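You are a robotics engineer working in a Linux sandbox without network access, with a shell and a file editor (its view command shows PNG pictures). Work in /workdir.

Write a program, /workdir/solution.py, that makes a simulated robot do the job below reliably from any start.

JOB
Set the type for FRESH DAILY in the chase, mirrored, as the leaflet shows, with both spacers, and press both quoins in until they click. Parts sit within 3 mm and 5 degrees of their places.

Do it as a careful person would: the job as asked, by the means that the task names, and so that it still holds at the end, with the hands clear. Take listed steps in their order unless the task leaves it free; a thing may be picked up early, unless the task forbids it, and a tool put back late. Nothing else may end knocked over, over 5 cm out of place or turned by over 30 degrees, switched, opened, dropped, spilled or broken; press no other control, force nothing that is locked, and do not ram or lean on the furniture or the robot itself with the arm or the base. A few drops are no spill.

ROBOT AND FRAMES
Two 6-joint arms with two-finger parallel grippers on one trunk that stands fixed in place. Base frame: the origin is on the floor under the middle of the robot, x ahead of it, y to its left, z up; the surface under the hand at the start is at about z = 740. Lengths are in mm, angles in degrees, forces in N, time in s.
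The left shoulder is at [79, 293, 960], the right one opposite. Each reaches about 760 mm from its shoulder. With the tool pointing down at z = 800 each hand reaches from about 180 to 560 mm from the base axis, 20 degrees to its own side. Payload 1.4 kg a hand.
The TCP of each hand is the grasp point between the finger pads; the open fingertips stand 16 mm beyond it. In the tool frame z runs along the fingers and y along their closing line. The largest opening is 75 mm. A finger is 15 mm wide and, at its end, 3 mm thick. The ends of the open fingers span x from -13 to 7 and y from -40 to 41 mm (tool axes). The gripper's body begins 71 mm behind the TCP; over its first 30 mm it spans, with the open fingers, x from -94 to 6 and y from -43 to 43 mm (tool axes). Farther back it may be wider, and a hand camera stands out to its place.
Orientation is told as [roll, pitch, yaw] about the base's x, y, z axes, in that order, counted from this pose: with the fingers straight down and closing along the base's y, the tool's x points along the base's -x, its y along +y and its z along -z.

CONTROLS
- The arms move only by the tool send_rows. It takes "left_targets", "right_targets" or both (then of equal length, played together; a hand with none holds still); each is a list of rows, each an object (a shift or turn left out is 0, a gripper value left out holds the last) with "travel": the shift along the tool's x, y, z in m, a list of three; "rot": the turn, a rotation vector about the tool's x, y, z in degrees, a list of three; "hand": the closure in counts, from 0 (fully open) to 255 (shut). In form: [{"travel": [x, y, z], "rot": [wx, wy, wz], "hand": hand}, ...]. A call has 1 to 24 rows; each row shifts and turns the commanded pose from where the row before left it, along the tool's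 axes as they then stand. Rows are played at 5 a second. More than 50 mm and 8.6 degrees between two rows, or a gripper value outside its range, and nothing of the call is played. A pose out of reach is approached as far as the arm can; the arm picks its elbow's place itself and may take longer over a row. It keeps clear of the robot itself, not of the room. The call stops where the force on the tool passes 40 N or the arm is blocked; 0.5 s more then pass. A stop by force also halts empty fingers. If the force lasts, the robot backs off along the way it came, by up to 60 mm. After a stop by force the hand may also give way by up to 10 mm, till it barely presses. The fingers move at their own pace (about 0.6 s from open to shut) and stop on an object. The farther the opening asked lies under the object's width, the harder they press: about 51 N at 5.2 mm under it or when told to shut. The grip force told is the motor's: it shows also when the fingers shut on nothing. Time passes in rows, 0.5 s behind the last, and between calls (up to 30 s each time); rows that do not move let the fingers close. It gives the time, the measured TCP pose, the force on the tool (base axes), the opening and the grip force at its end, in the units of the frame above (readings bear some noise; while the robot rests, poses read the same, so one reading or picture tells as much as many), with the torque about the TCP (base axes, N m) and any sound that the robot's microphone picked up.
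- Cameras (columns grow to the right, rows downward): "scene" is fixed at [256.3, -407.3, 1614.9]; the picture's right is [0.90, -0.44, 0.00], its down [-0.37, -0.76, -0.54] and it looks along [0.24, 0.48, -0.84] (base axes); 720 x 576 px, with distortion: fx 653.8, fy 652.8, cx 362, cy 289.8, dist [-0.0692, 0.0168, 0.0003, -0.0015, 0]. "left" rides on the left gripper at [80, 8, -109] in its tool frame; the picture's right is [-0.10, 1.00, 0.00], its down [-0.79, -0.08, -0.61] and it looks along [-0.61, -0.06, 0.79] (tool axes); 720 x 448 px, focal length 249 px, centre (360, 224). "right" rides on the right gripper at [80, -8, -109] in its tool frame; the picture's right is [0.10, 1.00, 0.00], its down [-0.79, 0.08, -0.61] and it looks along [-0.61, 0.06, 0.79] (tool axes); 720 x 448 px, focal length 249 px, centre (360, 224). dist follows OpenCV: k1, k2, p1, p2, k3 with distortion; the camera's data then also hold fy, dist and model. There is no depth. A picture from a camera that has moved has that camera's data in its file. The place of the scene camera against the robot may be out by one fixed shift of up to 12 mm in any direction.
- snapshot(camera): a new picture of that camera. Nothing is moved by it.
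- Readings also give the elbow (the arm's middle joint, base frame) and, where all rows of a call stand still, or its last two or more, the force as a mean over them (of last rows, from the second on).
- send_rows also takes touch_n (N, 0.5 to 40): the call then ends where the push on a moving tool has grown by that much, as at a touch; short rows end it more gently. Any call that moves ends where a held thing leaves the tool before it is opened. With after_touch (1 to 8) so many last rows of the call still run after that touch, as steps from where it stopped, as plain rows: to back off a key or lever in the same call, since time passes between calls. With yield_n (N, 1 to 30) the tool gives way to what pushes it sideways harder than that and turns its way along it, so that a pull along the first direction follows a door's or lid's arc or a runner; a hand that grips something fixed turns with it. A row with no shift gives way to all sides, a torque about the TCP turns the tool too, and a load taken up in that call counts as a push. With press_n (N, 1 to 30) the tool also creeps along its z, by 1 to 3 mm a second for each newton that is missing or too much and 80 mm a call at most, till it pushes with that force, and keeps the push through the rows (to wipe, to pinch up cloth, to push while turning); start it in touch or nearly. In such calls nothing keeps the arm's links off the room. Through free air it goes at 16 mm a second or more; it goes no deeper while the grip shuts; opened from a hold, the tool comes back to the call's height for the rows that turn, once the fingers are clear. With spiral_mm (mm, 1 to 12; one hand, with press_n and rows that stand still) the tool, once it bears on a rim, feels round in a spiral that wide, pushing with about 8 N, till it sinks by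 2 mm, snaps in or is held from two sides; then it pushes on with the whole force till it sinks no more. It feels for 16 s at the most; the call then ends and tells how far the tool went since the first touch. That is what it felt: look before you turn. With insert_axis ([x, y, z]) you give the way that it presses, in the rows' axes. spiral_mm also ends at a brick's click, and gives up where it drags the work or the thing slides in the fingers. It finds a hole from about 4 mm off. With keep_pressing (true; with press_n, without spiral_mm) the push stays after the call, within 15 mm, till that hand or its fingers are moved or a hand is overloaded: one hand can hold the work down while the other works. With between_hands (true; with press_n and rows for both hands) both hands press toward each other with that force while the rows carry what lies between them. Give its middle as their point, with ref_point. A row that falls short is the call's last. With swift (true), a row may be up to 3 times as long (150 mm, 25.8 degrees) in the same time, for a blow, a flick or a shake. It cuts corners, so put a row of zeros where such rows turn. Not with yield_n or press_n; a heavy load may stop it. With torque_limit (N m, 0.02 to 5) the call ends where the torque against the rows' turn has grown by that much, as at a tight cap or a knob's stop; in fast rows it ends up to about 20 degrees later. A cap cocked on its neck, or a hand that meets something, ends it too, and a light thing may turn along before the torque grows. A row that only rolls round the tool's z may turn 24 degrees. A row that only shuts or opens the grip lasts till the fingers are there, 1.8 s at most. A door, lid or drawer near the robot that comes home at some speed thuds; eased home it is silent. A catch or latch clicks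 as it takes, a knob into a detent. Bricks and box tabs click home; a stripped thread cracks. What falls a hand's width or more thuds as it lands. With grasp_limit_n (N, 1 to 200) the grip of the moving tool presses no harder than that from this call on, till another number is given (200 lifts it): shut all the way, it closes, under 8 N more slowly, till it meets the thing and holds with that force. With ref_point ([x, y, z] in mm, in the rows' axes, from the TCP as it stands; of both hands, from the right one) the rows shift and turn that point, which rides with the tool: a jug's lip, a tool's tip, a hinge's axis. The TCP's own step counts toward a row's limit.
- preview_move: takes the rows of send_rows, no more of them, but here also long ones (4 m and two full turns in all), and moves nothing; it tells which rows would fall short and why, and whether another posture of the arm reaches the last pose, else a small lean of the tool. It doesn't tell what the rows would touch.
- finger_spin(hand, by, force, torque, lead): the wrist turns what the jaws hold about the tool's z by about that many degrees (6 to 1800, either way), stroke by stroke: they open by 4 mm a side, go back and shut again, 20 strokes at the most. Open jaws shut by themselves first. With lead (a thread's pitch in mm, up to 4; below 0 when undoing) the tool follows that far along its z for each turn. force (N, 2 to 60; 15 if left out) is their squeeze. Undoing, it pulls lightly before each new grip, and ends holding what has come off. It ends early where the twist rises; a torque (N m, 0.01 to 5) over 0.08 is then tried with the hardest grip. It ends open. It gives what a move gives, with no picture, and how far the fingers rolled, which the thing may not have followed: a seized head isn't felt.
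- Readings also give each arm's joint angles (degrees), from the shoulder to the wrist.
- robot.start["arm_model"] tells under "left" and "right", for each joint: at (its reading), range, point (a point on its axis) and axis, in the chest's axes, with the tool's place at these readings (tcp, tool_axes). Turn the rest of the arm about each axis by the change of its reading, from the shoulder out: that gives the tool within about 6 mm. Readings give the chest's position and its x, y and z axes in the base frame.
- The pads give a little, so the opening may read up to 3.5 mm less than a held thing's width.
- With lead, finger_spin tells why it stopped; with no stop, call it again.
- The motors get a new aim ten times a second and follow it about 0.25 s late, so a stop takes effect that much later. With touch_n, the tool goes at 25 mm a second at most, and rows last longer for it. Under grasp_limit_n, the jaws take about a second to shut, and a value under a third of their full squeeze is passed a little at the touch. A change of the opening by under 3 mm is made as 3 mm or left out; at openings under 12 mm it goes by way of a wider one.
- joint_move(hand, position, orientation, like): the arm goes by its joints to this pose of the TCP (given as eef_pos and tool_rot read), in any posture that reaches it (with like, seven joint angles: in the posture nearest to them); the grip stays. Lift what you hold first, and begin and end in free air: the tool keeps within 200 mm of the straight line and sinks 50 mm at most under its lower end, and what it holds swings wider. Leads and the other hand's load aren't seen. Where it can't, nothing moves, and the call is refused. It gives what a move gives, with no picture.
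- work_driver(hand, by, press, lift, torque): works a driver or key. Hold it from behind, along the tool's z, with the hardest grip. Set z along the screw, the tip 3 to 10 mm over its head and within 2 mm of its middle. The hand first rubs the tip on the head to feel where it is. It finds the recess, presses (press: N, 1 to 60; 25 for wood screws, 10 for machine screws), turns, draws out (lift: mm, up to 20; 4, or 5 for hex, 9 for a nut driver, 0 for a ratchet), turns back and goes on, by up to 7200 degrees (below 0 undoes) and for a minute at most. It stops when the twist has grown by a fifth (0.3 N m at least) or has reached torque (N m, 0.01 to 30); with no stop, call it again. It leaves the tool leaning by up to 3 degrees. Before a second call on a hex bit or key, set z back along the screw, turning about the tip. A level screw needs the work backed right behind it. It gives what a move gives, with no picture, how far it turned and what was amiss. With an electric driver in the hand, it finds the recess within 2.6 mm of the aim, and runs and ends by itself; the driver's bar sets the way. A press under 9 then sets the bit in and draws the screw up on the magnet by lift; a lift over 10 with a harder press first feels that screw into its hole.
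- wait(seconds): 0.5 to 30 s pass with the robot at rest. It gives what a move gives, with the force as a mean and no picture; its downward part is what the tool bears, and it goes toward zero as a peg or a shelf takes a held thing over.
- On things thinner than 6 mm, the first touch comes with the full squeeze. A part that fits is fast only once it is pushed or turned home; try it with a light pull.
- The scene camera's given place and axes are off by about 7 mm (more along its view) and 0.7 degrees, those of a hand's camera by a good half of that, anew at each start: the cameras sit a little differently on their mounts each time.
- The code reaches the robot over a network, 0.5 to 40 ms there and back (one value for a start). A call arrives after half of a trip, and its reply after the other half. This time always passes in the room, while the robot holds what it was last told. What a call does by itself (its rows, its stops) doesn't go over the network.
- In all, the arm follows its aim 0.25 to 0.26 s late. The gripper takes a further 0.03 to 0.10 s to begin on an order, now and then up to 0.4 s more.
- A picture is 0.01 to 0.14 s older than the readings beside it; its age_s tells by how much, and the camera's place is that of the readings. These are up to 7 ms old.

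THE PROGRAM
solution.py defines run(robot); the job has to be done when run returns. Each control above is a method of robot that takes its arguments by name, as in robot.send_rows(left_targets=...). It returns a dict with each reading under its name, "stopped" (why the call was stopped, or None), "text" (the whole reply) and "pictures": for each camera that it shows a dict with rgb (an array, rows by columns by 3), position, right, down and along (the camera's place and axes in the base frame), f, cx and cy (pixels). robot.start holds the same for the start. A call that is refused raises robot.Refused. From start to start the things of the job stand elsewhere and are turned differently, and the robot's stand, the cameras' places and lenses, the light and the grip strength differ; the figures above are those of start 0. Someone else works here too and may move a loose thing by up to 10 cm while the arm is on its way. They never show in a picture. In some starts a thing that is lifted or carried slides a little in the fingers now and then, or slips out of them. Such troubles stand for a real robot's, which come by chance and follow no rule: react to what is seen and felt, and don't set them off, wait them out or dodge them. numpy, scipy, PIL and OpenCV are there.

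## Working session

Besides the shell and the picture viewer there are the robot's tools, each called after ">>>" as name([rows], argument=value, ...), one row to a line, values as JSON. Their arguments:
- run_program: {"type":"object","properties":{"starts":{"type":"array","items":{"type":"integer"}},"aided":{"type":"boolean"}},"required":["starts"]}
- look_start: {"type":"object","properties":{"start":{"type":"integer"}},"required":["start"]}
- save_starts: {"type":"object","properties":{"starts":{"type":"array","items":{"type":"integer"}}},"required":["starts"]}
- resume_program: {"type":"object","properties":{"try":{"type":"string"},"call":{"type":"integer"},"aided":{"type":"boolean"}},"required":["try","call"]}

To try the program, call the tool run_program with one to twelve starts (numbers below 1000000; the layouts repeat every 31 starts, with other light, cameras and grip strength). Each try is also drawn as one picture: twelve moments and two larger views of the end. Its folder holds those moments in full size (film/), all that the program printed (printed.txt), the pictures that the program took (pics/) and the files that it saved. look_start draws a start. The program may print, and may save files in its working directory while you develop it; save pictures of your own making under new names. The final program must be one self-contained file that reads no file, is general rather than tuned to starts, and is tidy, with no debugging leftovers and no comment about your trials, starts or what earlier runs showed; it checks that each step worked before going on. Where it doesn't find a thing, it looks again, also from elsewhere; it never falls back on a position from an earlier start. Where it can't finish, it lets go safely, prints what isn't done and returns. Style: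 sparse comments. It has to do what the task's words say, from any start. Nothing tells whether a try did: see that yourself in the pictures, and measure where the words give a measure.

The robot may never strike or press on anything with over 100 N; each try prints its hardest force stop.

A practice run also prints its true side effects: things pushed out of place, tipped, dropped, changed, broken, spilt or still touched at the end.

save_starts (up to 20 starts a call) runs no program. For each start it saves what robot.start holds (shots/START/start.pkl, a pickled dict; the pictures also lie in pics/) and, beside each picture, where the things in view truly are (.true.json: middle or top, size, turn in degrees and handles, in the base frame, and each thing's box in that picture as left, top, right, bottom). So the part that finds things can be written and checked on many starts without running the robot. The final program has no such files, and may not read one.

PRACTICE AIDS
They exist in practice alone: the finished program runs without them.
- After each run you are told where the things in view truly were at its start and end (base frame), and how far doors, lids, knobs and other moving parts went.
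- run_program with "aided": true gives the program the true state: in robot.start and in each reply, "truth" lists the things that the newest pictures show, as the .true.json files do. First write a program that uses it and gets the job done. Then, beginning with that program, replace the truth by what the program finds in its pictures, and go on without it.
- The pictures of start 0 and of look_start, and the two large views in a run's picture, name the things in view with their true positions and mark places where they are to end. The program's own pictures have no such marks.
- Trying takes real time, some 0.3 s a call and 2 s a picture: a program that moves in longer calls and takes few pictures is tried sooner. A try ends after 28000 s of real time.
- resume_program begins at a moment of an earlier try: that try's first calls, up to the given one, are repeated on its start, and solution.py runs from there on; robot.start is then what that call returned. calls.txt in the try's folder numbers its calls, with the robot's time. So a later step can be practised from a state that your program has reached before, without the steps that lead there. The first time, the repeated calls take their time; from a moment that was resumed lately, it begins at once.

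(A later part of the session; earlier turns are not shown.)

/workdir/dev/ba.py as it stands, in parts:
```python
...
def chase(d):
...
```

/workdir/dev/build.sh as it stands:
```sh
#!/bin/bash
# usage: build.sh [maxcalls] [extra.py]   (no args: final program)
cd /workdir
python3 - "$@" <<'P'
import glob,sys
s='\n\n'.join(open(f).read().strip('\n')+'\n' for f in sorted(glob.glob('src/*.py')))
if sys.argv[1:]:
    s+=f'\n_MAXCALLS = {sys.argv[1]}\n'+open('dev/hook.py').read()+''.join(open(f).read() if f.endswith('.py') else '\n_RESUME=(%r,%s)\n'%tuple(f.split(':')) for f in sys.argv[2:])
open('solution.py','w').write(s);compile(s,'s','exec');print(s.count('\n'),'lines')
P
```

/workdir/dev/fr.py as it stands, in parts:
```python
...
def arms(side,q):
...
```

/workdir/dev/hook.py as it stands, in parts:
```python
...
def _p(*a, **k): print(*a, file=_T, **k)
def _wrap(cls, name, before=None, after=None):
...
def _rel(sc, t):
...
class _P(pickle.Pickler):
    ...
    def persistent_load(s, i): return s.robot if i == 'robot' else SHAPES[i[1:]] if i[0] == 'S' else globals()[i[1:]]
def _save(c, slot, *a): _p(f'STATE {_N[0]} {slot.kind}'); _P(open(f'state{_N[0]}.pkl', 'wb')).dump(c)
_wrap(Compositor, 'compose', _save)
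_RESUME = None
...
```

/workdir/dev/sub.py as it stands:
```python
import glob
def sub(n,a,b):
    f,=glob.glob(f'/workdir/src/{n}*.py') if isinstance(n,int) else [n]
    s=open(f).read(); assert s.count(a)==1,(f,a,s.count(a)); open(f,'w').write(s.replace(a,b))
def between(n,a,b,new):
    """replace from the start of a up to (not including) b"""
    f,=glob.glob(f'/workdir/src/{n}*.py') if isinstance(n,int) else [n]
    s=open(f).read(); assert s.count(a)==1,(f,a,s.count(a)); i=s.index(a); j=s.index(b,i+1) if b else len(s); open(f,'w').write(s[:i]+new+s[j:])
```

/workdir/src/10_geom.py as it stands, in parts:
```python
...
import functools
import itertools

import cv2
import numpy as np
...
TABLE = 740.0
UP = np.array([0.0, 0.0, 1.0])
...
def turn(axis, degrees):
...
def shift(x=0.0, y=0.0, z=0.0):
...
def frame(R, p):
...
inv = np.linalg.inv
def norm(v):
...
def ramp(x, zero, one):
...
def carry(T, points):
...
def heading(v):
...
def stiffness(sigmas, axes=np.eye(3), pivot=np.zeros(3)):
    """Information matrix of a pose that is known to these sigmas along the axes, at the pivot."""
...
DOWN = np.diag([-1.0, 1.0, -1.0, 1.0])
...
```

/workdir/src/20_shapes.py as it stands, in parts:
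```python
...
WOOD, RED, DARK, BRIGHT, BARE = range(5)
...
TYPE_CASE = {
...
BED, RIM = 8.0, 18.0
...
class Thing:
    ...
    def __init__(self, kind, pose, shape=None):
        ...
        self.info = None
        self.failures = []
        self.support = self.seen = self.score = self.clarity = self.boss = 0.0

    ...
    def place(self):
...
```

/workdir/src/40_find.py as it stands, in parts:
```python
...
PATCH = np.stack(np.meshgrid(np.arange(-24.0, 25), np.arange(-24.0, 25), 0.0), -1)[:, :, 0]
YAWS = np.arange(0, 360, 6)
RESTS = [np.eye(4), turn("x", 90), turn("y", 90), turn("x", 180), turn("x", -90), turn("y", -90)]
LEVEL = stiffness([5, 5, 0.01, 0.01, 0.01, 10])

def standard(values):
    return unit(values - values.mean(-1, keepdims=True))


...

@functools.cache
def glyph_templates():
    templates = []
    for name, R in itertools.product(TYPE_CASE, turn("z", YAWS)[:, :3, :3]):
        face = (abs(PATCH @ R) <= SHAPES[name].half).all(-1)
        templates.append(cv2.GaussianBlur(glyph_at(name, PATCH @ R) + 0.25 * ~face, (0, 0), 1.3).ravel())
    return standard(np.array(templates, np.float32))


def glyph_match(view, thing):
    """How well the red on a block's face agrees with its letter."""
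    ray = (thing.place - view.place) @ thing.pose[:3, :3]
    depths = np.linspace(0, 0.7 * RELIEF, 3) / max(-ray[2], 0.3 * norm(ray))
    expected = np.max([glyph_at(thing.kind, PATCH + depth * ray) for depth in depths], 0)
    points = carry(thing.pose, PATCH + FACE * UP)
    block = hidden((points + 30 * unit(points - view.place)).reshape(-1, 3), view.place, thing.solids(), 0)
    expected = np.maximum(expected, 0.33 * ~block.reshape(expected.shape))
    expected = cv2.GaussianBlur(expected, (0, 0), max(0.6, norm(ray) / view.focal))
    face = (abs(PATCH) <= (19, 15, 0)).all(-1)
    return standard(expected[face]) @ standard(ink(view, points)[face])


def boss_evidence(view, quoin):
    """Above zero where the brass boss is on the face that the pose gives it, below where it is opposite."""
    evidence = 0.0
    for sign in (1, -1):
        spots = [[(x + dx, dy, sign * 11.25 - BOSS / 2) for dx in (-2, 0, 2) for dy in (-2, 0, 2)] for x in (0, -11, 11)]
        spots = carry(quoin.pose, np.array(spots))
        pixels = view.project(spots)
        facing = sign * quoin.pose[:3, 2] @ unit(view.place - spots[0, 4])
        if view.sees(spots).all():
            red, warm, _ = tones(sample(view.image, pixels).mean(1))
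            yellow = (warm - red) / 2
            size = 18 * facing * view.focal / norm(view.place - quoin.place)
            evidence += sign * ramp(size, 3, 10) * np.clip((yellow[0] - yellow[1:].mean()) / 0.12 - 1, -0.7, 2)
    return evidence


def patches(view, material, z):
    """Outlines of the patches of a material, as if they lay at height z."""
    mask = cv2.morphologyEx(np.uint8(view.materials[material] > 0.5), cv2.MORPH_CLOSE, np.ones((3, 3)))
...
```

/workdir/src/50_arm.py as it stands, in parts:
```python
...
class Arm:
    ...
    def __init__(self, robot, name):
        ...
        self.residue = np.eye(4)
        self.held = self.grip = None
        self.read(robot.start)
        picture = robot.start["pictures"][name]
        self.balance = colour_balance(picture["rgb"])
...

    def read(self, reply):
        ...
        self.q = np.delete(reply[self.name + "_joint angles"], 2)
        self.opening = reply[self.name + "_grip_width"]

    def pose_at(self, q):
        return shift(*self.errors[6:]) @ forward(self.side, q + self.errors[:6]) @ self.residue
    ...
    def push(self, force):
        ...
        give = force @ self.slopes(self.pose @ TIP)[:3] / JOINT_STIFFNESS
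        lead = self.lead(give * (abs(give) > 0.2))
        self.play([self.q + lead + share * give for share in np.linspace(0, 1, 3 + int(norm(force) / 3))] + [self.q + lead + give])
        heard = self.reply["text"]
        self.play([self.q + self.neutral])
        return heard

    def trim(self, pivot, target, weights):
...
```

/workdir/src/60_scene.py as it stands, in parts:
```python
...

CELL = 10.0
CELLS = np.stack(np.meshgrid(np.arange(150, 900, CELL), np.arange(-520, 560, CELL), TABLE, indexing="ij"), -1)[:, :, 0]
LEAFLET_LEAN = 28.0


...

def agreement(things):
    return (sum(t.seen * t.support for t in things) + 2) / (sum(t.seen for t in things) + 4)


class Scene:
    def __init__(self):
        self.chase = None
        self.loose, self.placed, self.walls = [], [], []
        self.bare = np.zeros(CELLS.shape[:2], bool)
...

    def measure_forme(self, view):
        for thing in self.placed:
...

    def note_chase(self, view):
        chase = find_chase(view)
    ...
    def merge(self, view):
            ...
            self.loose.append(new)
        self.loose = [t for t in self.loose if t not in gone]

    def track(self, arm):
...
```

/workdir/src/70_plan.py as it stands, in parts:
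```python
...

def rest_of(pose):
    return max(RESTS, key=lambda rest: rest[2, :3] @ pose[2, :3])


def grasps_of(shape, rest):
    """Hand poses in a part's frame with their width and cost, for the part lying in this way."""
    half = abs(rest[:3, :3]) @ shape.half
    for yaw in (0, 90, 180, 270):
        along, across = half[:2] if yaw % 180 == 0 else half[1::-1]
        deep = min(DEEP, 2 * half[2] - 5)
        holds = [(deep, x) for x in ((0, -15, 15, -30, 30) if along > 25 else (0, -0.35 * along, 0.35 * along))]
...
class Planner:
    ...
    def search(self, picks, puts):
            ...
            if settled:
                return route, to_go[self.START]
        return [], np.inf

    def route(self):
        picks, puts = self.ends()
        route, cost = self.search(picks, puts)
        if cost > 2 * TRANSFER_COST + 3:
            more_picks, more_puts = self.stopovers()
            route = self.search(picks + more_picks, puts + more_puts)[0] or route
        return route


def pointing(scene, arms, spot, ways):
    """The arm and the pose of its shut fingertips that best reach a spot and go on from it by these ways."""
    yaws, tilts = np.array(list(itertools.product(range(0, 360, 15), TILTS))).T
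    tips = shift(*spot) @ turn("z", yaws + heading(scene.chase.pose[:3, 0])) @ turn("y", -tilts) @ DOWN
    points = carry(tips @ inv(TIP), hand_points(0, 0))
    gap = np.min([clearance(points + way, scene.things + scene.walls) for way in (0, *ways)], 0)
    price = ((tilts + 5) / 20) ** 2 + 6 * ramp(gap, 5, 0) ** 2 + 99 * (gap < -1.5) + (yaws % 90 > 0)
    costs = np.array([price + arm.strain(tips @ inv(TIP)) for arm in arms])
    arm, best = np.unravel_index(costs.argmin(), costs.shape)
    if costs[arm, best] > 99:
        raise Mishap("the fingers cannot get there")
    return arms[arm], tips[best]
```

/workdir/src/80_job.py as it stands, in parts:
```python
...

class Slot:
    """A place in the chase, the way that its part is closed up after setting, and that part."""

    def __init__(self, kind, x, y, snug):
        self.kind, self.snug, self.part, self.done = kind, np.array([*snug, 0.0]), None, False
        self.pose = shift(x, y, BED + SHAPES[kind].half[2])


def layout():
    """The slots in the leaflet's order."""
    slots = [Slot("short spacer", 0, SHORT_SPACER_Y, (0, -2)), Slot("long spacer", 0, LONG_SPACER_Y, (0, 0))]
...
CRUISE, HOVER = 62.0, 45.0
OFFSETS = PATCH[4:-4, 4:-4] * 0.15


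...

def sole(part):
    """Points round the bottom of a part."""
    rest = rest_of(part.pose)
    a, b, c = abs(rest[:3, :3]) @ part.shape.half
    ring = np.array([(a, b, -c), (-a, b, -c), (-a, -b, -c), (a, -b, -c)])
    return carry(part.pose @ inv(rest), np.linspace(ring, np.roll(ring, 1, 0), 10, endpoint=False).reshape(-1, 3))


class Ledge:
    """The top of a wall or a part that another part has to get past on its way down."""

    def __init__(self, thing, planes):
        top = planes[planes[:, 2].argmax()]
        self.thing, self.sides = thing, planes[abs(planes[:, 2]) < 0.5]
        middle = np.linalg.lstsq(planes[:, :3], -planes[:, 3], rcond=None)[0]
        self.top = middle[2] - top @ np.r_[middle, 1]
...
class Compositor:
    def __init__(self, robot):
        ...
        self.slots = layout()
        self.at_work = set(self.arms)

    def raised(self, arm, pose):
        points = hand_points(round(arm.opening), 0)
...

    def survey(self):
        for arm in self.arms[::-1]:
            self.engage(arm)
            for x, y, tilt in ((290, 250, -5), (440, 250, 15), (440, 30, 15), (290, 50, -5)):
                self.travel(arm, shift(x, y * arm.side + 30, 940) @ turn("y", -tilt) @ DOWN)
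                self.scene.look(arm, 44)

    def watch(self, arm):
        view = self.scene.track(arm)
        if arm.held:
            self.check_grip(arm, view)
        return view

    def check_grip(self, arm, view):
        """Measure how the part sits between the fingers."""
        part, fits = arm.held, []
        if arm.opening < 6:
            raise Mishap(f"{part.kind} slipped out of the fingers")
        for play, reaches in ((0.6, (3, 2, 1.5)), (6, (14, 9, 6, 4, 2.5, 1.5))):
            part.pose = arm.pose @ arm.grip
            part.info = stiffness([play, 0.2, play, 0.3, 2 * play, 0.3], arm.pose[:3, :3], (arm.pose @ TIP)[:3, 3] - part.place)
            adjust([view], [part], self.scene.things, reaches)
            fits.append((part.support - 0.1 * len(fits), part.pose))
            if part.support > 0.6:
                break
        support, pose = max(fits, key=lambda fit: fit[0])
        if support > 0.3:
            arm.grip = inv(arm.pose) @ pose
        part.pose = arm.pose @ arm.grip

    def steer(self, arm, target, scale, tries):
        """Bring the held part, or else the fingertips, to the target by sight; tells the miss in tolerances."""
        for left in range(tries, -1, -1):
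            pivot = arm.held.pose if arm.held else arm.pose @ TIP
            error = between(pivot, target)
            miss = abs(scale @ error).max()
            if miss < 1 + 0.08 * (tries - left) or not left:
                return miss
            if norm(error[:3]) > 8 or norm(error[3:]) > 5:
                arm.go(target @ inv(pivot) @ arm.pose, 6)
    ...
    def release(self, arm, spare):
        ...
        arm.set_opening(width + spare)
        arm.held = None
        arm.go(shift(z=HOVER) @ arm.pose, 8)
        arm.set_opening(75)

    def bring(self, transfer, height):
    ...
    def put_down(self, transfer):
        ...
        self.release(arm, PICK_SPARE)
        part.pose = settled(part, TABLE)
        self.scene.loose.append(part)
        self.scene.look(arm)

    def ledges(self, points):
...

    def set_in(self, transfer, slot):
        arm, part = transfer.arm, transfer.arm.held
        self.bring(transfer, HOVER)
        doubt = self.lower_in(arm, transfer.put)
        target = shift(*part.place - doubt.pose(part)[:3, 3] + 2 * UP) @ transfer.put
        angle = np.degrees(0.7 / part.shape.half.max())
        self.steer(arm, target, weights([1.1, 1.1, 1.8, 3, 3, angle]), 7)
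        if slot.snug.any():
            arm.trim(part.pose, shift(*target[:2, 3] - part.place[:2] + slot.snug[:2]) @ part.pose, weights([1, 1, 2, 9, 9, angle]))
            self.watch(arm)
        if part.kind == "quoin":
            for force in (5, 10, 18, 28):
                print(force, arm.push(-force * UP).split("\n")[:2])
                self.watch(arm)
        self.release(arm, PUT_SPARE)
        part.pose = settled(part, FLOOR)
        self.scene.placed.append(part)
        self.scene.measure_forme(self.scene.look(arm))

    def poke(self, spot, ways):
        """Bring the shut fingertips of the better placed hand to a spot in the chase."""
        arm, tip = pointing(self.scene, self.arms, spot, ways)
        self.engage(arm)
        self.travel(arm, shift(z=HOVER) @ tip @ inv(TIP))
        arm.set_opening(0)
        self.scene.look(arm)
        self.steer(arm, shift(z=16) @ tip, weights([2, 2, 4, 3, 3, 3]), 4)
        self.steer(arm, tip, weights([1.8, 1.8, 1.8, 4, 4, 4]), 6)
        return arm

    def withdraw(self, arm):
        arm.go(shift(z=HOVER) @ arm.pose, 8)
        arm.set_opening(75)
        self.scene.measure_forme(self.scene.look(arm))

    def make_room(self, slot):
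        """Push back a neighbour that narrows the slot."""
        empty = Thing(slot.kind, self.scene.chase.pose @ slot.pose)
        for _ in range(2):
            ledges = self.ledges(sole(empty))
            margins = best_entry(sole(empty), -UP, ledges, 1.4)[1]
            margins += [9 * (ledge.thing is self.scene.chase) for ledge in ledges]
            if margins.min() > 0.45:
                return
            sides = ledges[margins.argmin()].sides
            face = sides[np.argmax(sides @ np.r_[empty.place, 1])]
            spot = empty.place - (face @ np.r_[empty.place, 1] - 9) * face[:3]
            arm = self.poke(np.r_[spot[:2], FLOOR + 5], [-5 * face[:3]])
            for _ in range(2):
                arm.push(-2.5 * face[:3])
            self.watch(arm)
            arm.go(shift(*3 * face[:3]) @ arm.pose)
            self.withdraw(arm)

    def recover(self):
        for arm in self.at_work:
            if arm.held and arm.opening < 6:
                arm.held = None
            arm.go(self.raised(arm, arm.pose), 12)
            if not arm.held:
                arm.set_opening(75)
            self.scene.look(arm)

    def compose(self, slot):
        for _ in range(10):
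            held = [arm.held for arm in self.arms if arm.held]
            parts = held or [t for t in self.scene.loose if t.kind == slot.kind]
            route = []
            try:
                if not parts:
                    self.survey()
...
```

```bash
cd /workdir; grep -h "PUSH\|TEXT\|^SET\|MISHAP\|'name'" runs/020_start21/trace.txt | sed -E "s/'name': 'spring quoin', //g; s/'size': [^]]*\], //g" | cut -c1-330 | head -60; echo; grep -h "PUSH\|TEXT\|^SET\|MISHAP" runs/020_start0/trace.txt | cut -c1-200
```

```text
SET s[ -0.4 -53.6  -0. ]8
   PUSH [0.1 2.5 0. ] read [-6.  -3.7  0.6] moved [ 3.4  8.1  3.9  1.6 -0.7 -0.1]
   PUSH [0.1 2.5 0. ] read [-9.3 -5.9  0.1] moved [ 0.6  2.7  1.6  0.3 -0.2  0.1]
SET s[ -1.7 -53.1   0.1]8
   PUSH [-0. -0. -5.] read [1.7 0.6 7.5] moved [-1.9  0.3 -2.6 -0.1  0.4  0.1]
   PUSH [ -0.  -0. -10.] read [-0.8 -1.  12.8] moved [-0.7 -0.4 -1.9 -0.1  0.2 -0. ]
  TEXT 161 None ["right joints allow a turn about the tool's z of: [190.0, -50.0]", 'heard: snap']
   PUSH [ -0.  -0. -18.] read [-1.2 -0.8 22.7] moved [-1.1 -0.5 -3.8 -0.1  0.3  0. ]
   PUSH [ -0.  -0. -28.] read [-2.9 -2.5 30.3] moved [-5.  -3.3 -8.5 -0.6  1.2 -0. ]
SET s[ -0.7 -53.6   0.2]7 q[ 22.6 -69.6  -0.2]10
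   PUSH [-0. -0. -3.] read [-1.4  0.2  6.8] moved [ 0.4 -0.1 -1.8 -0.1 -0.1  0. ]
[{'centre': [539.0, -108.0, 749.0], 'yaw': 47.0, 'tilt': 90, 'foot_top_z': [740.0, 758.0]}, {'centre': [463.0, -98.0, 760.0], 'yaw': 90.0, 'tilt': 0, 'foot_top_z': [748.0, 772.0]}] [ 2.   0.7 13.3]
   PUSH [-0. -0. -6.] read [-5.  -1.4 10.1] moved [-0.2 -1.  -1.6 -0.4  0.1 -0.1]
[{'centre': [539.0, -108.0, 749.0], 'yaw': 47.0, 'tilt': 90, 'foot_top_z': [740.0, 758.0]}, {'centre': [463.0, -98.0, 760.0], 'yaw': 90.0, 'tilt': 0, 'foot_top_z': [748.0, 772.0]}] [ 2.   0.7 13.3]
   PUSH [ -0.  -0. -10.] read [ 2.3  0.2 14.4] moved [ 0.3 -0.8 -1.4 -0.3 -0.1  0. ]
[{'centre': [539.0, -108.0, 749.0], 'yaw': 47.0, 'tilt': 90, 'foot_top_z': [740.0, 758.0]}, {'centre': [463.0, -98.0, 760.0], 'yaw': 90.0, 'tilt': 0, 'foot_top_z': [748.0, 772.0]}] [ 2.   0.7 13.3]
   PUSH [ -0.  -0. -15.] read [ 4.5  2.8 20.4] moved [-0.2 -1.  -2.2 -0.3 -0.   0. ]
[{'centre': [539.0, -108.0, 749.0], 'yaw': 47.0, 'tilt': 90, 'foot_top_z': [740.0, 758.0]}, {'centre': [463.0, -98.0, 760.0], 'yaw': 90.0, 'tilt': 0, 'foot_top_z': [748.0, 772.0]}] [ 2.   0.7 13.3]
   PUSH [ -0.  -0. -20.] read [ 6.5  2.9 24.7] moved [-2.2 -1.8 -4.8 -0.5  0.3  0. ]
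[{'centre': [539.0, -108.0, 749.0], 'yaw': 47.0, 'tilt': 90, 'foot_top_z': [740.0, 758.0]}, {'centre': [463.0, -98.0, 760.0], 'yaw': 90.0, 'tilt': 0, 'foot_top_z': [748.0, 772.0]}] [ 1.9  0.6 13.3]
   PUSH [ -0.  -0. -28.] read [ 1.9  0.8 31.2] moved [-3.7 -2.8 -8.9 -0.8  0.9  0. ]
[{'centre': [539.0, -108.0, 749.0], 'yaw': 47.0, 'tilt': 90, 'foot_top_z': [740.0, 758.0]}, {'centre': [463.0, -98.0, 760.0], 'yaw': 90.0, 'tilt': 0, 'foot_top_z': [748.0, 772.0]}] [ 1.9  0.7 13.3]
SET s[ -0.6 -53.1   0.1]8 q[ 23.  -70.1  -0.2]9
   PUSH [-0. -0. -5.] read [-0.2 -0.3  8.2] moved [ 0.4 -0.8 -2.1 -0.3 -0.1  0. ]
   PUSH [ -0.  -0. -10.] read [-0.9  0.3 14. ] moved [-0.2  0.1 -1.3 -0.2 -0.1  0.1]
  TEXT 273 None ["right joints allow a turn about the tool's z of: [90.0, -150.0]", 'heard: snap']
   PUSH [ -0.  -0. -18.] read [-1.  -0.2 21.3] moved [-0.5 -0.4 -3.4 -0.4  0.1  0.1]
   PUSH [ -0.  -0. -28.] read [ 1.  -0.3 30.3] moved [-2.7 -3.4 -5.7 -0.7  0.6 -0.1]
SET s[  0.  -53.2  -0.1]8 q[ 23.  -70.1  -0.2]9 q[-22.5 -70.2   0.4]9
   PUSH [-0. -0. -3.] read [-0.2 -0.4  7. ] moved [ 0.1 -0.1 -3.1 -0.3 -0.   0.1]
[{'centre': [417.0, -98.0, 760.0], 'yaw': -90.0, 'tilt': 0, 'foot_top_z': [748.0, 772.0]}, {'centre': [463.0, -98.0, 760.0], 'yaw': 90.0, 'tilt': 0, 'foot_top_z': [748.0, 772.0]}] [-0.9  1.5 13.2]
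   PUSH [-0. -0. -6.] read [ 4.5  2.  11.1] moved [ 0.7 -1.4 -1.3 -0.3 -0.1 -0.1]
[{'centre': [417.0, -98.0, 760.0], 'yaw': -90.0, 'tilt': 0, 'foot_top_z': [748.0, 772.0]}, {'centre': [463.0, -98.0, 760.0], 'yaw': 90.0, 'tilt': 0, 'foot_top_z': [748.0, 772.0]}] [-0.8  1.5 13.2]
   PUSH [ -0.  -0. -10.] read [ 0.   0.9 14.2] moved [-0.4 -0.3 -1.2 -0.3 -0.   0. ]
[{'centre': [417.0, -98.0, 760.0], 'yaw': -90.0, 'tilt': 0, 'foot_top_z': [748.0, 772.0]}, {'centre': [463.0, -98.0, 760.0], 'yaw': 90.0, 'tilt': 0, 'foot_top_z': [748.0, 772.0]}] [-0.8  1.4 13.2]
   PUSH [ -0.  -0. -15.] read [-2.4 -1.3 18.8] moved [ 0.  -0.9 -2.  -0.3 -0.  -0.1]
[{'centre': [417.0, -98.0, 760.0], 'yaw': -90.0, 'tilt': 0, 'foot_top_z': [748.0, 772.0]}, {'centre': [463.0, -98.0, 760.0], 'yaw': 90.0, 'tilt': 0, 'foot_top_z': [748.0, 772.0]}] [-0.8  1.4 13.2]
   PUSH [ -0.  -0. -20.] read [ 2.1  0.5 23.5] moved [-0.4 -0.6 -2.4 -0.4 -0.1  0. ]
[{'centre': [417.0, -98.0, 760.0], 'yaw': -90.0, 'tilt': 0, 'foot_top_z': [748.0, 772.0]}, {'centre': [463.0, -98.0, 760.0], 'yaw': 90.0, 'tilt': 0, 'foot_top_z': [748.0, 772.0]}] [-0.8  1.4 13.2]
   PUSH [ -0.  -0. -28.] read [-0.3 -0.2 29.2] moved [-3.7 -3.1 -7.4 -0.8  0.8  0.1]
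[{'centre': [417.0, -98.0, 760.0], 'yaw': -90.0, 'tilt': 0, 'foot_top_z': [748.0, 772.0]}, {'centre': [463.0, -98.0, 760.0], 'yaw': 90.0, 'tilt': 0, 'foot_top_z': [748.0, 772.0]}] [-0.8  1.4 13.2]
SET s[  0.  -53.1  -0. ]8 q[ 23. -70.   0.]9 q[-22.5 -70.1   0.2]9

SET s[ -0.2 -53.8  -0. ]9
   PUSH [-0.1  2.5 -0. ] read [-9.  -6.  -1.4] moved [ 1.1  9.1  2.3  2.  -0.4  0.4]
   PUSH [-0.1  2.5 -0. ] read [-4.5 -3.7 -0.2] moved [-0.1  2.8  0.6  0.3 -0.1  0.1]
SET s[  0.2 -53.1   0.1]7
   PUSH [-0. -0. -5.] read [-8.3 -0.4  5.5] moved [-3.9 -1.1 -6.1 -0.6  0.8  0.2]
   PUSH [ -0.  -0. -10.] read [ 2.1  0.5 11.9] moved [-3.1 -0.9 -5.6 -0.6  0.7  0.1]
   PUSH [ -0.  -0. -18.] read [-0.3 -0.5 19.8] moved [-3.4 -1.3 -6.2 -0.7  0.9  0.1]
  TEXT 254 None ["right joints allow a turn about the tool's z of: [10.0, -40.0]", 'heard: snap']
   PUSH [ -0.  -0. -28.] read [-5.4 -0.5 28.5] moved [ -7.7  -4.1 -16.6  -1.4   2.1   0.1]
SET s[ -0.7 -52.9   0.1]7 q[ 23.1 -70.6   0.9]8
   PUSH [-0. -0. -3.] read [-0.7 -1.   5.2] moved [-1.4  0.7 -1.9 -0.   0.3  0.1]
   PUSH [-0. -0. -6.] read [5.  2.1 9.1] moved [-1.4  0.3 -2.8  0.1  0.4  0.1]
   PUSH [ -0.  -0. -10.] read [-0.2  0.3 12.3] moved [-1.6  0.2 -3.3  0.1  0.5  0.1]
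   PUSH [ -0.  -0. -15.] read [-2.2 -0.4 17.7] moved [-3.4  0.5 -4.4 -0.1  0.8  0.2]
   PUSH [ -0.  -0. -20.] read [-0.4 -1.1 22.2] moved [-5.5 -1.2 -7.8 -0.2  1.4  0.1]
   PUSH [ -0.  -0. -28.] read [-0.8  0.  27.9] moved [ -8.9  -0.  -14.5  -0.4   2.2   0.4]
SET s[  0.2 -53.2   0. ]8 q[ 23.5 -70.2   0.6]8
   PUSH [-0. -0. -5.] read [-0.2 -0.1  8.7] moved [-0.6 -0.3 -2.1 -0.1  0.2  0. ]
   PUSH [ -0.  -0. -10.] read [ 3.3  1.2 14.3] moved [-1.3 -0.9 -3.4 -0.3  0.3 -0. ]
  TEXT 389 None ["right joints allow a turn about the tool's z of: [90.0, -140.0]", 'heard: snap']
   PUSH [ -0.  -0. -18.] read [-1.4 -0.7 19.6] moved [-1.2  1.  -5.4 -0.2  0.2  0.2]
   PUSH [ -0.  -0. -28.] read [ 3.6  2.  28. ] moved [ -4.3  -2.  -10.9  -0.5   1.2   0. ]
SET s[ -0.1 -53.   -0.2]9 q[ 23.4 -70.    0.8]9 q[-22.3 -70.    0.2]9
   PUSH [-0. -0. -3.] read [1.7 1.1 6.4] moved [-2.3 -2.1 -4.1 -0.6  0.4 -0. ]
   PUSH [-0. -0. -6.] read [ 3.5  2.1 10.5] moved [-0.4 -0.8 -1.8 -0.3  0.1 -0. ]
   PUSH [ -0.  -0. -10.] read [ 1.5  0.5 13.3] moved [-2.3 -1.5 -3.1 -0.4  0.6 -0. ]
   PUSH [ -0.  -0. -15.] read [-3.9 -0.8 16.5] moved [-2.5 -1.9 -4.  -0.6  0.7 -0. ]
```

```bash
cd /workdir; git init -q . 2>/dev/null; printf 'runs\nshots\npics\nstart0\n*.png\n*.pkl\n__pycache__\n' > .gitignore; git add -A >/dev/null 2>&1; git -c user.name=a -c user.email=a@b commit -qm "before main loop" 2>&1 | tail -1; python3 - <<'E'
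import sys;sys.path.insert(0,'dev')
from sub import *
sub(10,"import itertools\n","import itertools\nimport re\n")
# ---- arm
sub(50,"        self.held = self.grip = None\n","        self.held = self.grip = None\n        self.clicked = False\n")
sub(50,'''        self.opening = reply[self.name + "_grip_width"]
''','''        self.opening = reply[self.name + "_grip_width"]
        self.clicked |= bool(re.search("heard:.*(snap|click)", reply["text"]))
''')
sub(50,'''        heard = self.reply["text"]
        self.play([self.q + self.neutral])
        return heard
''','''        self.play([start + self.neutral])
''')
sub(50,'''        lead = self.lead(give * (abs(give) > 0.2))
        self.play([self.q + lead + share * give for share in np.linspace(0, 1, 3 + int(norm(force) / 3))] + [self.q + lead + give])
        self.play([start + self.neutral])
''','''        start = self.q + self.lead(give * (abs(give) > 0.2))
        self.play([start + share * give for share in (*np.linspace(0, 1, 3 + int(norm(force) / 3)), 1)])
        self.play([self.q + self.neutral])
''')
# ---- find: parts that lie anyhow
open('src/40_find.py','a').write('''


@functools.cache
def skin(kind):
    """Points all over a part, their normals and their materials."""
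    shape, points, normals = SHAPES[kind], [], []
    for rest in RESTS:
        *sides, top = abs(rest[:3, :3]) @ shape.half
        for x, y in itertools.product(*(np.linspace(-h, h, 2 * round(h / 2.4) + 1)[1::2] for h in sides)):
            points.append((x, y, top) @ rest[:3, :3])
            normals.append(rest[2, :3])
    points, normals = np.array(points, np.float32), np.array(normals, np.float32)
    materials = np.full(len(points), shape.material[0])
    if kind in TYPE_CASE:
        materials[(normals[:, 2] > 0.5) & (glyph_at(kind, points) > 0)] = RED
    return points, normals, materials


def paint(image, points, value):
    cv2.fillConvexPoly(image, cv2.convexHull(np.int32(np.round(points))), float(value))


def novelty(view, materials, known):
    """By material and pixel: above zero where it shows on nothing that is known, below where it does not show."""
    like = view.materials[materials]
    like = np.maximum(like, 0.65 * like.max(0))
    claimed = np.zeros(like.shape[1:], np.float32)
    for thing in known:
        if thing.shape.material[0] in materials or thing.kind == "chase" and BRIGHT in materials:
            paint(claimed, view.project(thing.corners()), 0.8)
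    pixels = np.moveaxis(np.indices(claimed.shape)[::-1], 0, -1)
    free = view.sees(view.ground(pixels, TABLE))
    return dict(zip(materials, (2 * like - 1) * (1 - claimed * (like > 0.5)) * free))


def find_fallen(kind, views, known, relief, seeds):
    """A part that may lie in any way and on anything. Its likeliest poses are bred from random ones and then fitted."""
    points, normals, materials = skin(kind)
    maps = [novelty(view, np.unique(materials), known) for view in views]
    random = np.random.default_rng(0)

    def dropped(poses):
        spots = carry(poses.astype(np.float32), points)
        return shift(z=(sample(relief, spots[..., :2] - CELLS[0, 0, :2]) - spots[..., 2]).max(1)) @ poses

    def merit(poses):
        total, spots = 0.0, carry(poses.astype(np.float32), points)
        for view, by_material in zip(views, maps):
            eyes = carry(inv(poses), view.place[None])[:, 0]
            area = np.maximum(eyes @ normals.T, 0) / norm(eyes)[:, None] ** 3
            pixels = view.project(spots)
            for material, image in by_material.items():
                total += (area * sample(image, pixels))[:, materials == material].sum(1)
        return total

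    places = [random.normal(seed[:3, 3], 25, (300, 3)) for seed in seeds]
    for view, by_material in zip(views, maps):
        pixels = np.argwhere(cv2.erode(np.max(list(by_material.values()), 0), np.ones((5, 5))) > 0.25)[:, ::-1]
        spots = view.ground(pixels, TABLE + 18)
        places.append(random.permutation(spots[norm(spots - view.place) < 2 * (view.place[2] - TABLE)])[:700])
    places = np.vstack(places)
    if not len(places):
        return None
    guesses = list(seeds)
    for rest in RESTS[:6 if kind in TYPE_CASE else 3]:
        poses = dropped(shift(*places.T) @ turn("z", random.uniform(0, 360, len(places))) @ rest)
        for spread in np.geomspace(1, 0.1, 9):
            best = poses[np.argsort(-merit(poses))[:40]]
            poses = np.repeat(best, 12, 0)
            steps = random.normal(size=(len(poses), 6)) * (8, 8, 0, 20, 20, 25) * spread
            steps[::2, 3:5] = 0
            poses[:, :3, :3] = Rotation.from_rotvec(steps[:, 3:], degrees=True).as_matrix() @ poses[:, :3, :3]
            poses = np.concatenate([best, dropped(shift(*steps.T[:3]) @ poses)])
        guesses += [*best[::13], *dropped(levelled(best[0])[None])]
    things = [Thing(kind, pose) for pose in guesses]
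    for thing in things:
        thing.info = LEVEL if abs(thing.pose[2, :3]).max() > 0.99999 else stiffness([4, 4, 4, 10, 10, 10])
        adjust(views, [thing], known, (8, 5, 3, 2, 1.5))
    merits = merit(np.array([thing.pose for thing in things]))
    for thing, share in zip(things, merits / abs(merits).max()):
        thing.score = thing.support * ramp(thing.seen, 0, 40) + 0.4 * share
    best = max(things, key=lambda thing: thing.score)
    return best if best.support > 0.35 and best.seen > 20 else None
''')
sub(70,'''def rest_of(pose):
    return max(RESTS, key=lambda rest: rest[2, :3] @ pose[2, :3])


''','')
sub(40,'''def standard(values):''','''def rest_of(pose):
    return max(RESTS, key=lambda rest: rest[2, :3] @ pose[2, :3])


def levelled(pose):
    rest = rest_of(pose)
    return shift(*pose[:3, 3]) @ turn("z", heading((pose @ inv(rest))[:3, 0])) @ rest


def standard(values):''')
sub(60,'''CELL = 10.0
CELLS = np.stack(np.meshgrid(np.arange(150, 900, CELL), np.arange(-520, 560, CELL), TABLE, indexing="ij"), -1)[:, :, 0]
''','')
sub(40,'''YAWS = np.arange(0, 360, 6)
''','''CELL = 10.0
CELLS = np.stack(np.meshgrid(np.arange(150, 900, CELL), np.arange(-520, 560, CELL), TABLE, indexing="ij"), -1)[:, :, 0]
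YAWS = np.arange(0, 360, 6)
''')
# ---- scene
sub(20,"        self.failures = []\n","        self.slot, self.failures = None, []\n")
sub(60,"self.loose, self.placed, self.walls = [], [], []","self.loose, self.placed, self.lost, self.walls = [], [], [], []")
between(60,"    def measure_forme","    def note_chase",'''    def refit(self, view, part):
        """Search round about for a part in the chase that has been pushed."""
        others, fits = [t for t in self.things if t is not part], []
        offsets = (0, -6, 6, -12, 12)
        if part.kind == "long spacer":
            steps = [shift(x) @ turn("z", 0.8 * yaw) for x in offsets for yaw in offsets]
        else:
            steps = [shift(x, y) for x in offsets[:3] for y in offsets]
        before = part.pose
        for part.pose in [before, *self.chase.pose @ part.slot.pose @ steps]:
            part.info = LEVEL
            adjust([view], [part], others, (8, 4, 2.5, 1.5))
            overlap = max(0, -1.5 - clearance(sole(part) + 5 * UP, others))
            fits.append((agreement([part]) - 0.04 * overlap - 0.1 * ramp(max(mismatch(part, before)), 1, 4), part.pose))
        part.pose = max(fits, key=lambda fit: fit[0])[1]

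    def measure_forme(self, view):
        """Find where the parts in the chase now lie; one that is not found lying flat counts as lost."""
        for part in self.placed:
            if part.seen > 12 and part.support < 0.5:
                self.refit(view, part)
        for part in self.placed:
            part.info = stiffness([1.5, 1.5, 0.02, 0.02, 0.02, 2])
        view.info = stiffness([2, 2, 2, 1, 1, 1])
        adjust([view], self.forme, self.loose)
        for part in [t for t in self.placed if t.seen > 25 and t.support < 0.3]:
            self.placed.remove(part)
            self.lost.append(part)

    def relief(self, things):
        """The height of whatever lies on the table, by the millimetre."""
        heights = np.full(np.int32(CELL) * np.array(CELLS.shape[1::-1]), TABLE, np.float32)
        bed = carry(self.chase.pose, CORNERS * (*CHASE_IN, BED))
        for corners in [self.chase.corners(), bed] + [t.corners() for t in things if t is not self.chase]:
            paint(heights, corners[:, :2] - CELLS[0, 0, :2], corners[:, 2].max())
        return cv2.erode(heights, np.ones((5, 5)))

    def on_chase(self, thing):
        return (abs(carry(inv(self.chase.pose), sole(thing))[:, :2]) < np.add(CHASE_IN, 8)).all(1).any()

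''')
sub(60,'''        self.loose = [t for t in self.loose if t not in gone]
''','''        self.lost += gone
        self.loose = [t for t in self.loose if t not in gone]
''')
between(80,"def sole(part):","class Ledge",'')
sub(60,"def agreement(things):",'''def sole(part):
    """Points round the bottom of a part."""
    rest = rest_of(part.pose)
    a, b, c = abs(rest[:3, :3]) @ part.shape.half
    ring = np.array([(a, b, -c), (-a, b, -c), (-a, -b, -c), (a, -b, -c)])
    return carry(part.pose @ inv(rest), np.linspace(ring, np.roll(ring, 1, 0), 10, endpoint=False).reshape(-1, 3))


def settled(part, floor):
    """The pose in which a part comes to lie flat."""
    R = levelled(part.pose)[:3, :3]
    return frame(R, (*sole(part).mean(0)[:2], floor + abs(R[2]) @ part.shape.half))


def agreement(things):''')
# ---- plan
sub(70,'''        return route


def pointing''','''        return route

    def aside(self):
        """A way to any free place on the table."""
        puts = [(self.GOAL, *put[1:]) for put in self.stopovers()[1]]
        return [transfer._replace(final=False) for transfer in self.search(self.ends()[0], puts)[0]] if puts else []


def outlook(scene, arms, spot, views):
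    """The arm and the pose of its hand for a good sight of the spot, from elsewhere than the views."""
    yaws, tilts, backs = np.array(list(itertools.product(range(0, 360, 15), (-15, 0, 15), (0, 40, 80, 130, 190)))).T
    poses = shift(*spot[:2], TABLE + 115) @ turn("z", yaws) @ shift(-backs) @ turn("y", -tilts) @ DOWN
    price = backs / 40 + tilts / 30 + 99 * (clearance(carry(poses, hand_points(75, 0)), scene.walls) < 20)
    for view in views:
        price += 8 * ramp(norm((poses @ arms[0].mount)[:, :3, 3] - view.place), 150, 0)
    costs = np.array([price + arm.strain(poses) + 3 * rank for rank, arm in enumerate(arms)])
    arm, best = np.unravel_index(costs.argmin(), costs.shape)
    if costs[arm, best] > 99:
        raise Mishap("no camera can get there")
    return arms[arm], poses[best]


def pointing''')
# ---- job
between(80,"class Slot:","def layout",'''class Slot:
    """A place in the chase, and the way that its part is closed up after setting."""

    def __init__(self, kind, x, y, snug):
        self.kind, self.snug = kind, np.array([*snug, 0.0])
        self.pose = shift(x, y, BED + SHAPES[kind].half[2])
        self.needs_click, self.pokes = kind == "quoin", 0


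''')
sub(80,"OFFSETS = PATCH[4:-4, 4:-4] * 0.15\n",'''MOST_STEPS = 90
# Rounds of looking over the table: the hand's height, then x, y (to the arm's own side) and tilt at each stop.
SURVEYS = [(940, [(290, 250, -5), (440, 250, 15), (440, 30, 15), (290, 50, -5)]),
           (890, [(280, 400, -15), (430, 380, 10), (510, 200, 20), (470, 0, 20), (380, 150, 0), (280, 0, -25), (280, 200, -25)])]
''')
sub(80,"        self.at_work = set(self.arms)\n","        self.at_work = set(self.arms)\n        self.surveys = 0\n")
between(80,"    def survey(self):","    def watch",'''    def survey(self):
        height, stops = SURVEYS[self.surveys % len(SURVEYS)]
        views = []
        self.surveys += 1
        for arm in self.arms[::-1]:
            self.engage(arm)
            for x, y, tilt in stops:
                self.travel(arm, self.raised(arm, shift(x, y * arm.side + 30, height) @ turn("y", -tilt) @ DOWN))
                views.append(self.scene.look(arm, 44))
        if self.scene.chase:
            self.scene.note_leaflet()
        return views

    def look_at(self, spot, views=()):
        arm, pose = outlook(self.scene, sorted(self.arms, key=lambda arm: arm not in self.at_work), spot, views)
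        self.engage(arm)
        self.travel(arm, pose)
        return self.scene.look(arm)

    def seek(self, kind, last_seen=None):
        """Look for a part round where it was last seen, or else all over the table."""
        scene, before, views = self.scene, list(self.scene.loose), []
        while len(views) < 3:
            views += self.survey() if last_seen is None else [self.look_at(last_seen.place, views)]
            if any(t.kind == kind and t.score > 0.7 and t not in before for t in scene.loose):
                return
        known = scene.forme + [t for t in scene.loose if t.score > 0.7 or t in before]
        empty = [slot for slot in self.slots if slot.kind == kind and not self.part_in(slot)]
        seeds = [self.home(slot) for slot in empty] + ([last_seen.pose] if last_seen else [])
        part = find_fallen(kind, views, known, scene.relief(known), seeds)
        if part:
            scene.loose = [t for t in scene.loose if t in known or norm(t.place - part.place) > 30]
            part.slot = next((s for s in empty if np.less(mismatch(part, self.home(s)), (4, 5)).all()), None)
            if part.slot:
                part.pose = settled(part, FLOOR)
            part.clarity = 9 * (rest_of(part.pose) is not RESTS[0])
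            (scene.placed if part.slot else scene.loose).append(part)

''')
between(80,"    def set_in(self","    def poke(",'''    def set_in(self, transfer, slot):
        arm, part = transfer.arm, transfer.arm.held
        self.bring(transfer, HOVER)
        arm.clicked = False
        doubt = self.lower_in(arm, transfer.put)
        target = shift(*part.place - doubt.pose(part)[:3, 3] + 2 * UP) @ transfer.put
        angle = np.degrees(0.7 / part.shape.half.max())
        self.steer(arm, target, weights([1.1, 1.1, 1.8, 3, 3, angle]), 7)
        if slot.snug.any():
            snug = target[:3, 3] - part.place + self.scene.chase.pose[:3, :3] @ slot.snug
            arm.trim(part.pose, shift(*snug[:2]) @ part.pose, weights([1, 1, 2, 9, 9, angle]))
            self.watch(arm)
        if slot.needs_click:
            if not arm.clicked and norm(between(part.pose, target)[:2]) > 2.2:
                raise Mishap("the quoin did not get to its place")
            self.press_home(arm, slot)
        self.release(arm, PUT_SPARE)
        part.pose, part.slot = settled(part, FLOOR), slot
        self.scene.placed.append(part)
        self.withdraw(arm)

    def press_home(self, arm, slot):
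        for force in (14, 22, 28, 33):
            if not arm.clicked:
                try:
                    arm.push(-force * UP)
                finally:
                    slot.needs_click = not arm.clicked
        slot.needs_click = not arm.clicked

''')
sub(80,'''        arm.held = None
        arm.go(shift(z=HOVER) @ arm.pose, 8)
        arm.set_opening(75)
''','''        arm.held = None
''')
sub(80,'''        part.pose = settled(part, TABLE)
        self.scene.loose.append(part)
        self.scene.look(arm)
''','''        part.pose, part.boss, part.clarity = settled(part, TABLE), min(part.boss, 0.3), 9 * (rest_of(part.pose) is not RESTS[0])
        self.scene.loose.append(part)
        self.withdraw(arm)
''')
between(80,"    def withdraw(self",None,'''    def withdraw(self, arm):
        arm.go(shift(z=HOVER) @ arm.pose, 8)
        arm.set_opening(75)
        view = self.scene.look(arm)
        if norm(arm.pose[:2, 3] - self.scene.chase.place[:2]) < 110:
            self.scene.measure_forme(view)

    def home(self, slot):
        return self.scene.chase.pose @ slot.pose

    def part_in(self, slot):
        return next((part for part in self.scene.placed if part.slot is slot), None)

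    def tightest(self, slot):
        """The least room that the parts round an empty slot leave, and the ledge that leaves it."""
        points = sole(Thing(slot.kind, self.home(slot)))
        ledges = self.ledges(points)
        margins = best_entry(points, -UP, ledges, 1.4)[1] + [99 * (ledge.thing is self.scene.chase) for ledge in ledges]
        return margins.min(), ledges[margins.argmin()]

    def make_room(self, slot):
        """Push back the neighbour that narrows the slot."""
        middle, sides = self.home(slot)[:, 3], self.tightest(slot)[1].sides
        face = sides[np.argmax(sides @ middle)]
        spot = middle[:3] - (face @ middle - 9) * face[:3]
        slot.pokes += 1
        arm = self.poke(np.r_[spot[:2], FLOOR + 5], [-5 * face[:3]])
        for _ in range(2):
            arm.push(-2.5 * face[:3])
        self.watch(arm)
        arm.go(shift(*3 * face[:3]) @ arm.pose)
        self.withdraw(arm)

    def press_again(self, slot):
        """Press a quoin that has not clicked with the fingertips; if that does not do it, it is to be set afresh."""
        quoin = self.part_in(slot)
        if max(mismatch(quoin, self.home(slot))) < 2.2:
            arm = self.poke(quoin.place + 15 * UP, [])
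            arm.clicked = False
            self.press_home(arm, slot)
            self.withdraw(arm)
        if slot.needs_click:
            self.unseat(quoin)

    def unseat(self, part):
        if part in self.scene.placed:
            self.scene.placed.remove(part)
            self.scene.loose.append(part)

    def advance(self, part, slot, aside):
        """Make the next transfer on the part's way to the slot, or lay it aside."""
        planner = Planner(self.scene, self.arms, part, self.home(slot))
        route = planner.aside() if aside else planner.route() or planner.aside()
        if not route:
            raise Mishap(f"there is no way to move {part.kind}")
        try:
            if planner.holder or self.take(part, route[0]):
                if route[0].final:
                    self.set_in(route[0], slot)
                else:
                    self.put_down(route[0])
        except Mishap:
            part.failures.append(route[0])
            raise

    def step(self):
        """Do what is needed next; tells whether the job is done."""
        scene = self.scene
        held = next((arm.held for arm in self.arms if arm.held), None)
        slot = next((s for s in self.slots if s.needs_click or not self.part_in(s)), None)
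        if not scene.chase:
            self.survey()
        elif held:
            cramped = self.tightest(slot)[0] < 0 and slot.pokes < 2 + len(held.failures)
            self.advance(held, slot, held.kind != slot.kind or cramped or len(held.failures) % 2 == 0)
        elif scene.lost:
            lost = scene.lost.pop()
            if sum(t.kind == lost.kind for t in scene.things) < sum(s.kind == lost.kind for s in self.slots):
                self.seek(lost.kind, lost)
        elif not slot:
            scene.measure_forme(self.look_at(scene.chase.place))
            return all(map(self.part_in, self.slots))
        elif self.part_in(slot):
            self.press_again(slot)
        else:
            self.fill(slot)
        return False

    def fill(self, slot):
        stray = next(filter(self.scene.on_chase, self.scene.loose), None)
        part = max((t for t in self.scene.loose if t.kind == slot.kind), key=lambda t: t.score, default=None)
        room, ledge = self.tightest(slot)
        if stray:
            self.advance(stray, slot, stray.kind != slot.kind or room < 0)
        elif not part:
            self.seek(slot.kind)
        elif room < 0.45 and slot.pokes < 2 + len(part.failures) + 2 * (room < 0):
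            self.make_room(slot)
        elif room < -1:
            self.unseat(ledge.thing)
            slot.pokes = 0
        else:
            self.advance(part, slot, False)

    def recover(self):
        for arm in self.at_work:
            if arm.held:
                arm.set_opening(0)
            if arm.held and arm.opening < 6:
                arm.held.pose = arm.pose @ arm.grip
                self.scene.lost.append(arm.held)
                arm.held = None
            arm.go(self.raised(arm, arm.pose), 12)
            if not arm.held:
                arm.set_opening(75)
            view = self.scene.look(arm)
            if self.scene.chase and norm(arm.pose[:2, 3] - self.scene.chase.place[:2]) < 110:
                self.scene.measure_forme(view)

    def work(self):
        troubled = False
        for _ in range(MOST_STEPS):
            try:
                if troubled:
                    troubled = False
                    self.recover()
                if self.step():
                    break
            except Mishap as mishap:
                print(f"Trying again: {mishap}")
                troubled = True
        self.finish()

    def finish(self):
        for arm in list(self.at_work):
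            try:
                if arm.held:
                    self.advance(arm.held, self.slots[0], True)
                self.park(arm)
            except Mishap as mishap:
                print(f"The {arm.name} hand is not clear: {mishap}")
        for slot in self.slots:
            part = self.part_in(slot)
            if not part:
                print(f"Not done: {slot.kind} is not set")
            elif slot.needs_click:
                print("Not done: a quoin has not clicked")
            elif np.greater(mismatch(part, self.home(slot)), (3, 5)).any():
                print(f"Not done: {slot.kind} is off its place")


def run(robot):
    Compositor(robot).work()
''')
sub('dev/hook.py',"""def _save(c, slot, *a): _p(f'STATE {_N[0]} {slot.kind}'); _P(open(f'state{_N[0]}.pkl', 'wb')).dump(c)
_wrap(Compositor, 'compose', _save)""","""def _save(c, *a): _p(f'STATE {_N[0]}'); _P(open(f'state{_N[0]}.pkl', 'wb')).dump(c)
_wrap(Compositor, 'step', _save)
_wrap(Compositor, 'seek', lambda c, kind, last=None: _p('SEEK', kind, last and last.place))
_wrap(Scene, 'refit', lambda sc, v, t: (t.support, _rel(sc, t)), lambda r, s, sc, v, t: _p(f'  REFIT {t.kind} {s[0]:.2f}/{t.seen:.0f}', s[1][[0, 1, 5]], _rel(sc, t)[[0, 1, 5]]))
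_ff = find_fallen
def find_fallen(*a):
    for v in a[1]: v.__dict__.pop('materials', None)
    _P(open(f'fallen{_N[0]}.pkl', 'wb')).dump((a, _N[1:])); r = _ff(*a)
    _p('FALLEN', _N[0], r and (r.kind, r.place, r.pose[2, :3], round(r.support, 2), round(r.seen))); return r""")
E
bash dev/build.sh 1700
```

```text
bash: line 229: git: command not found
2023 lines
```

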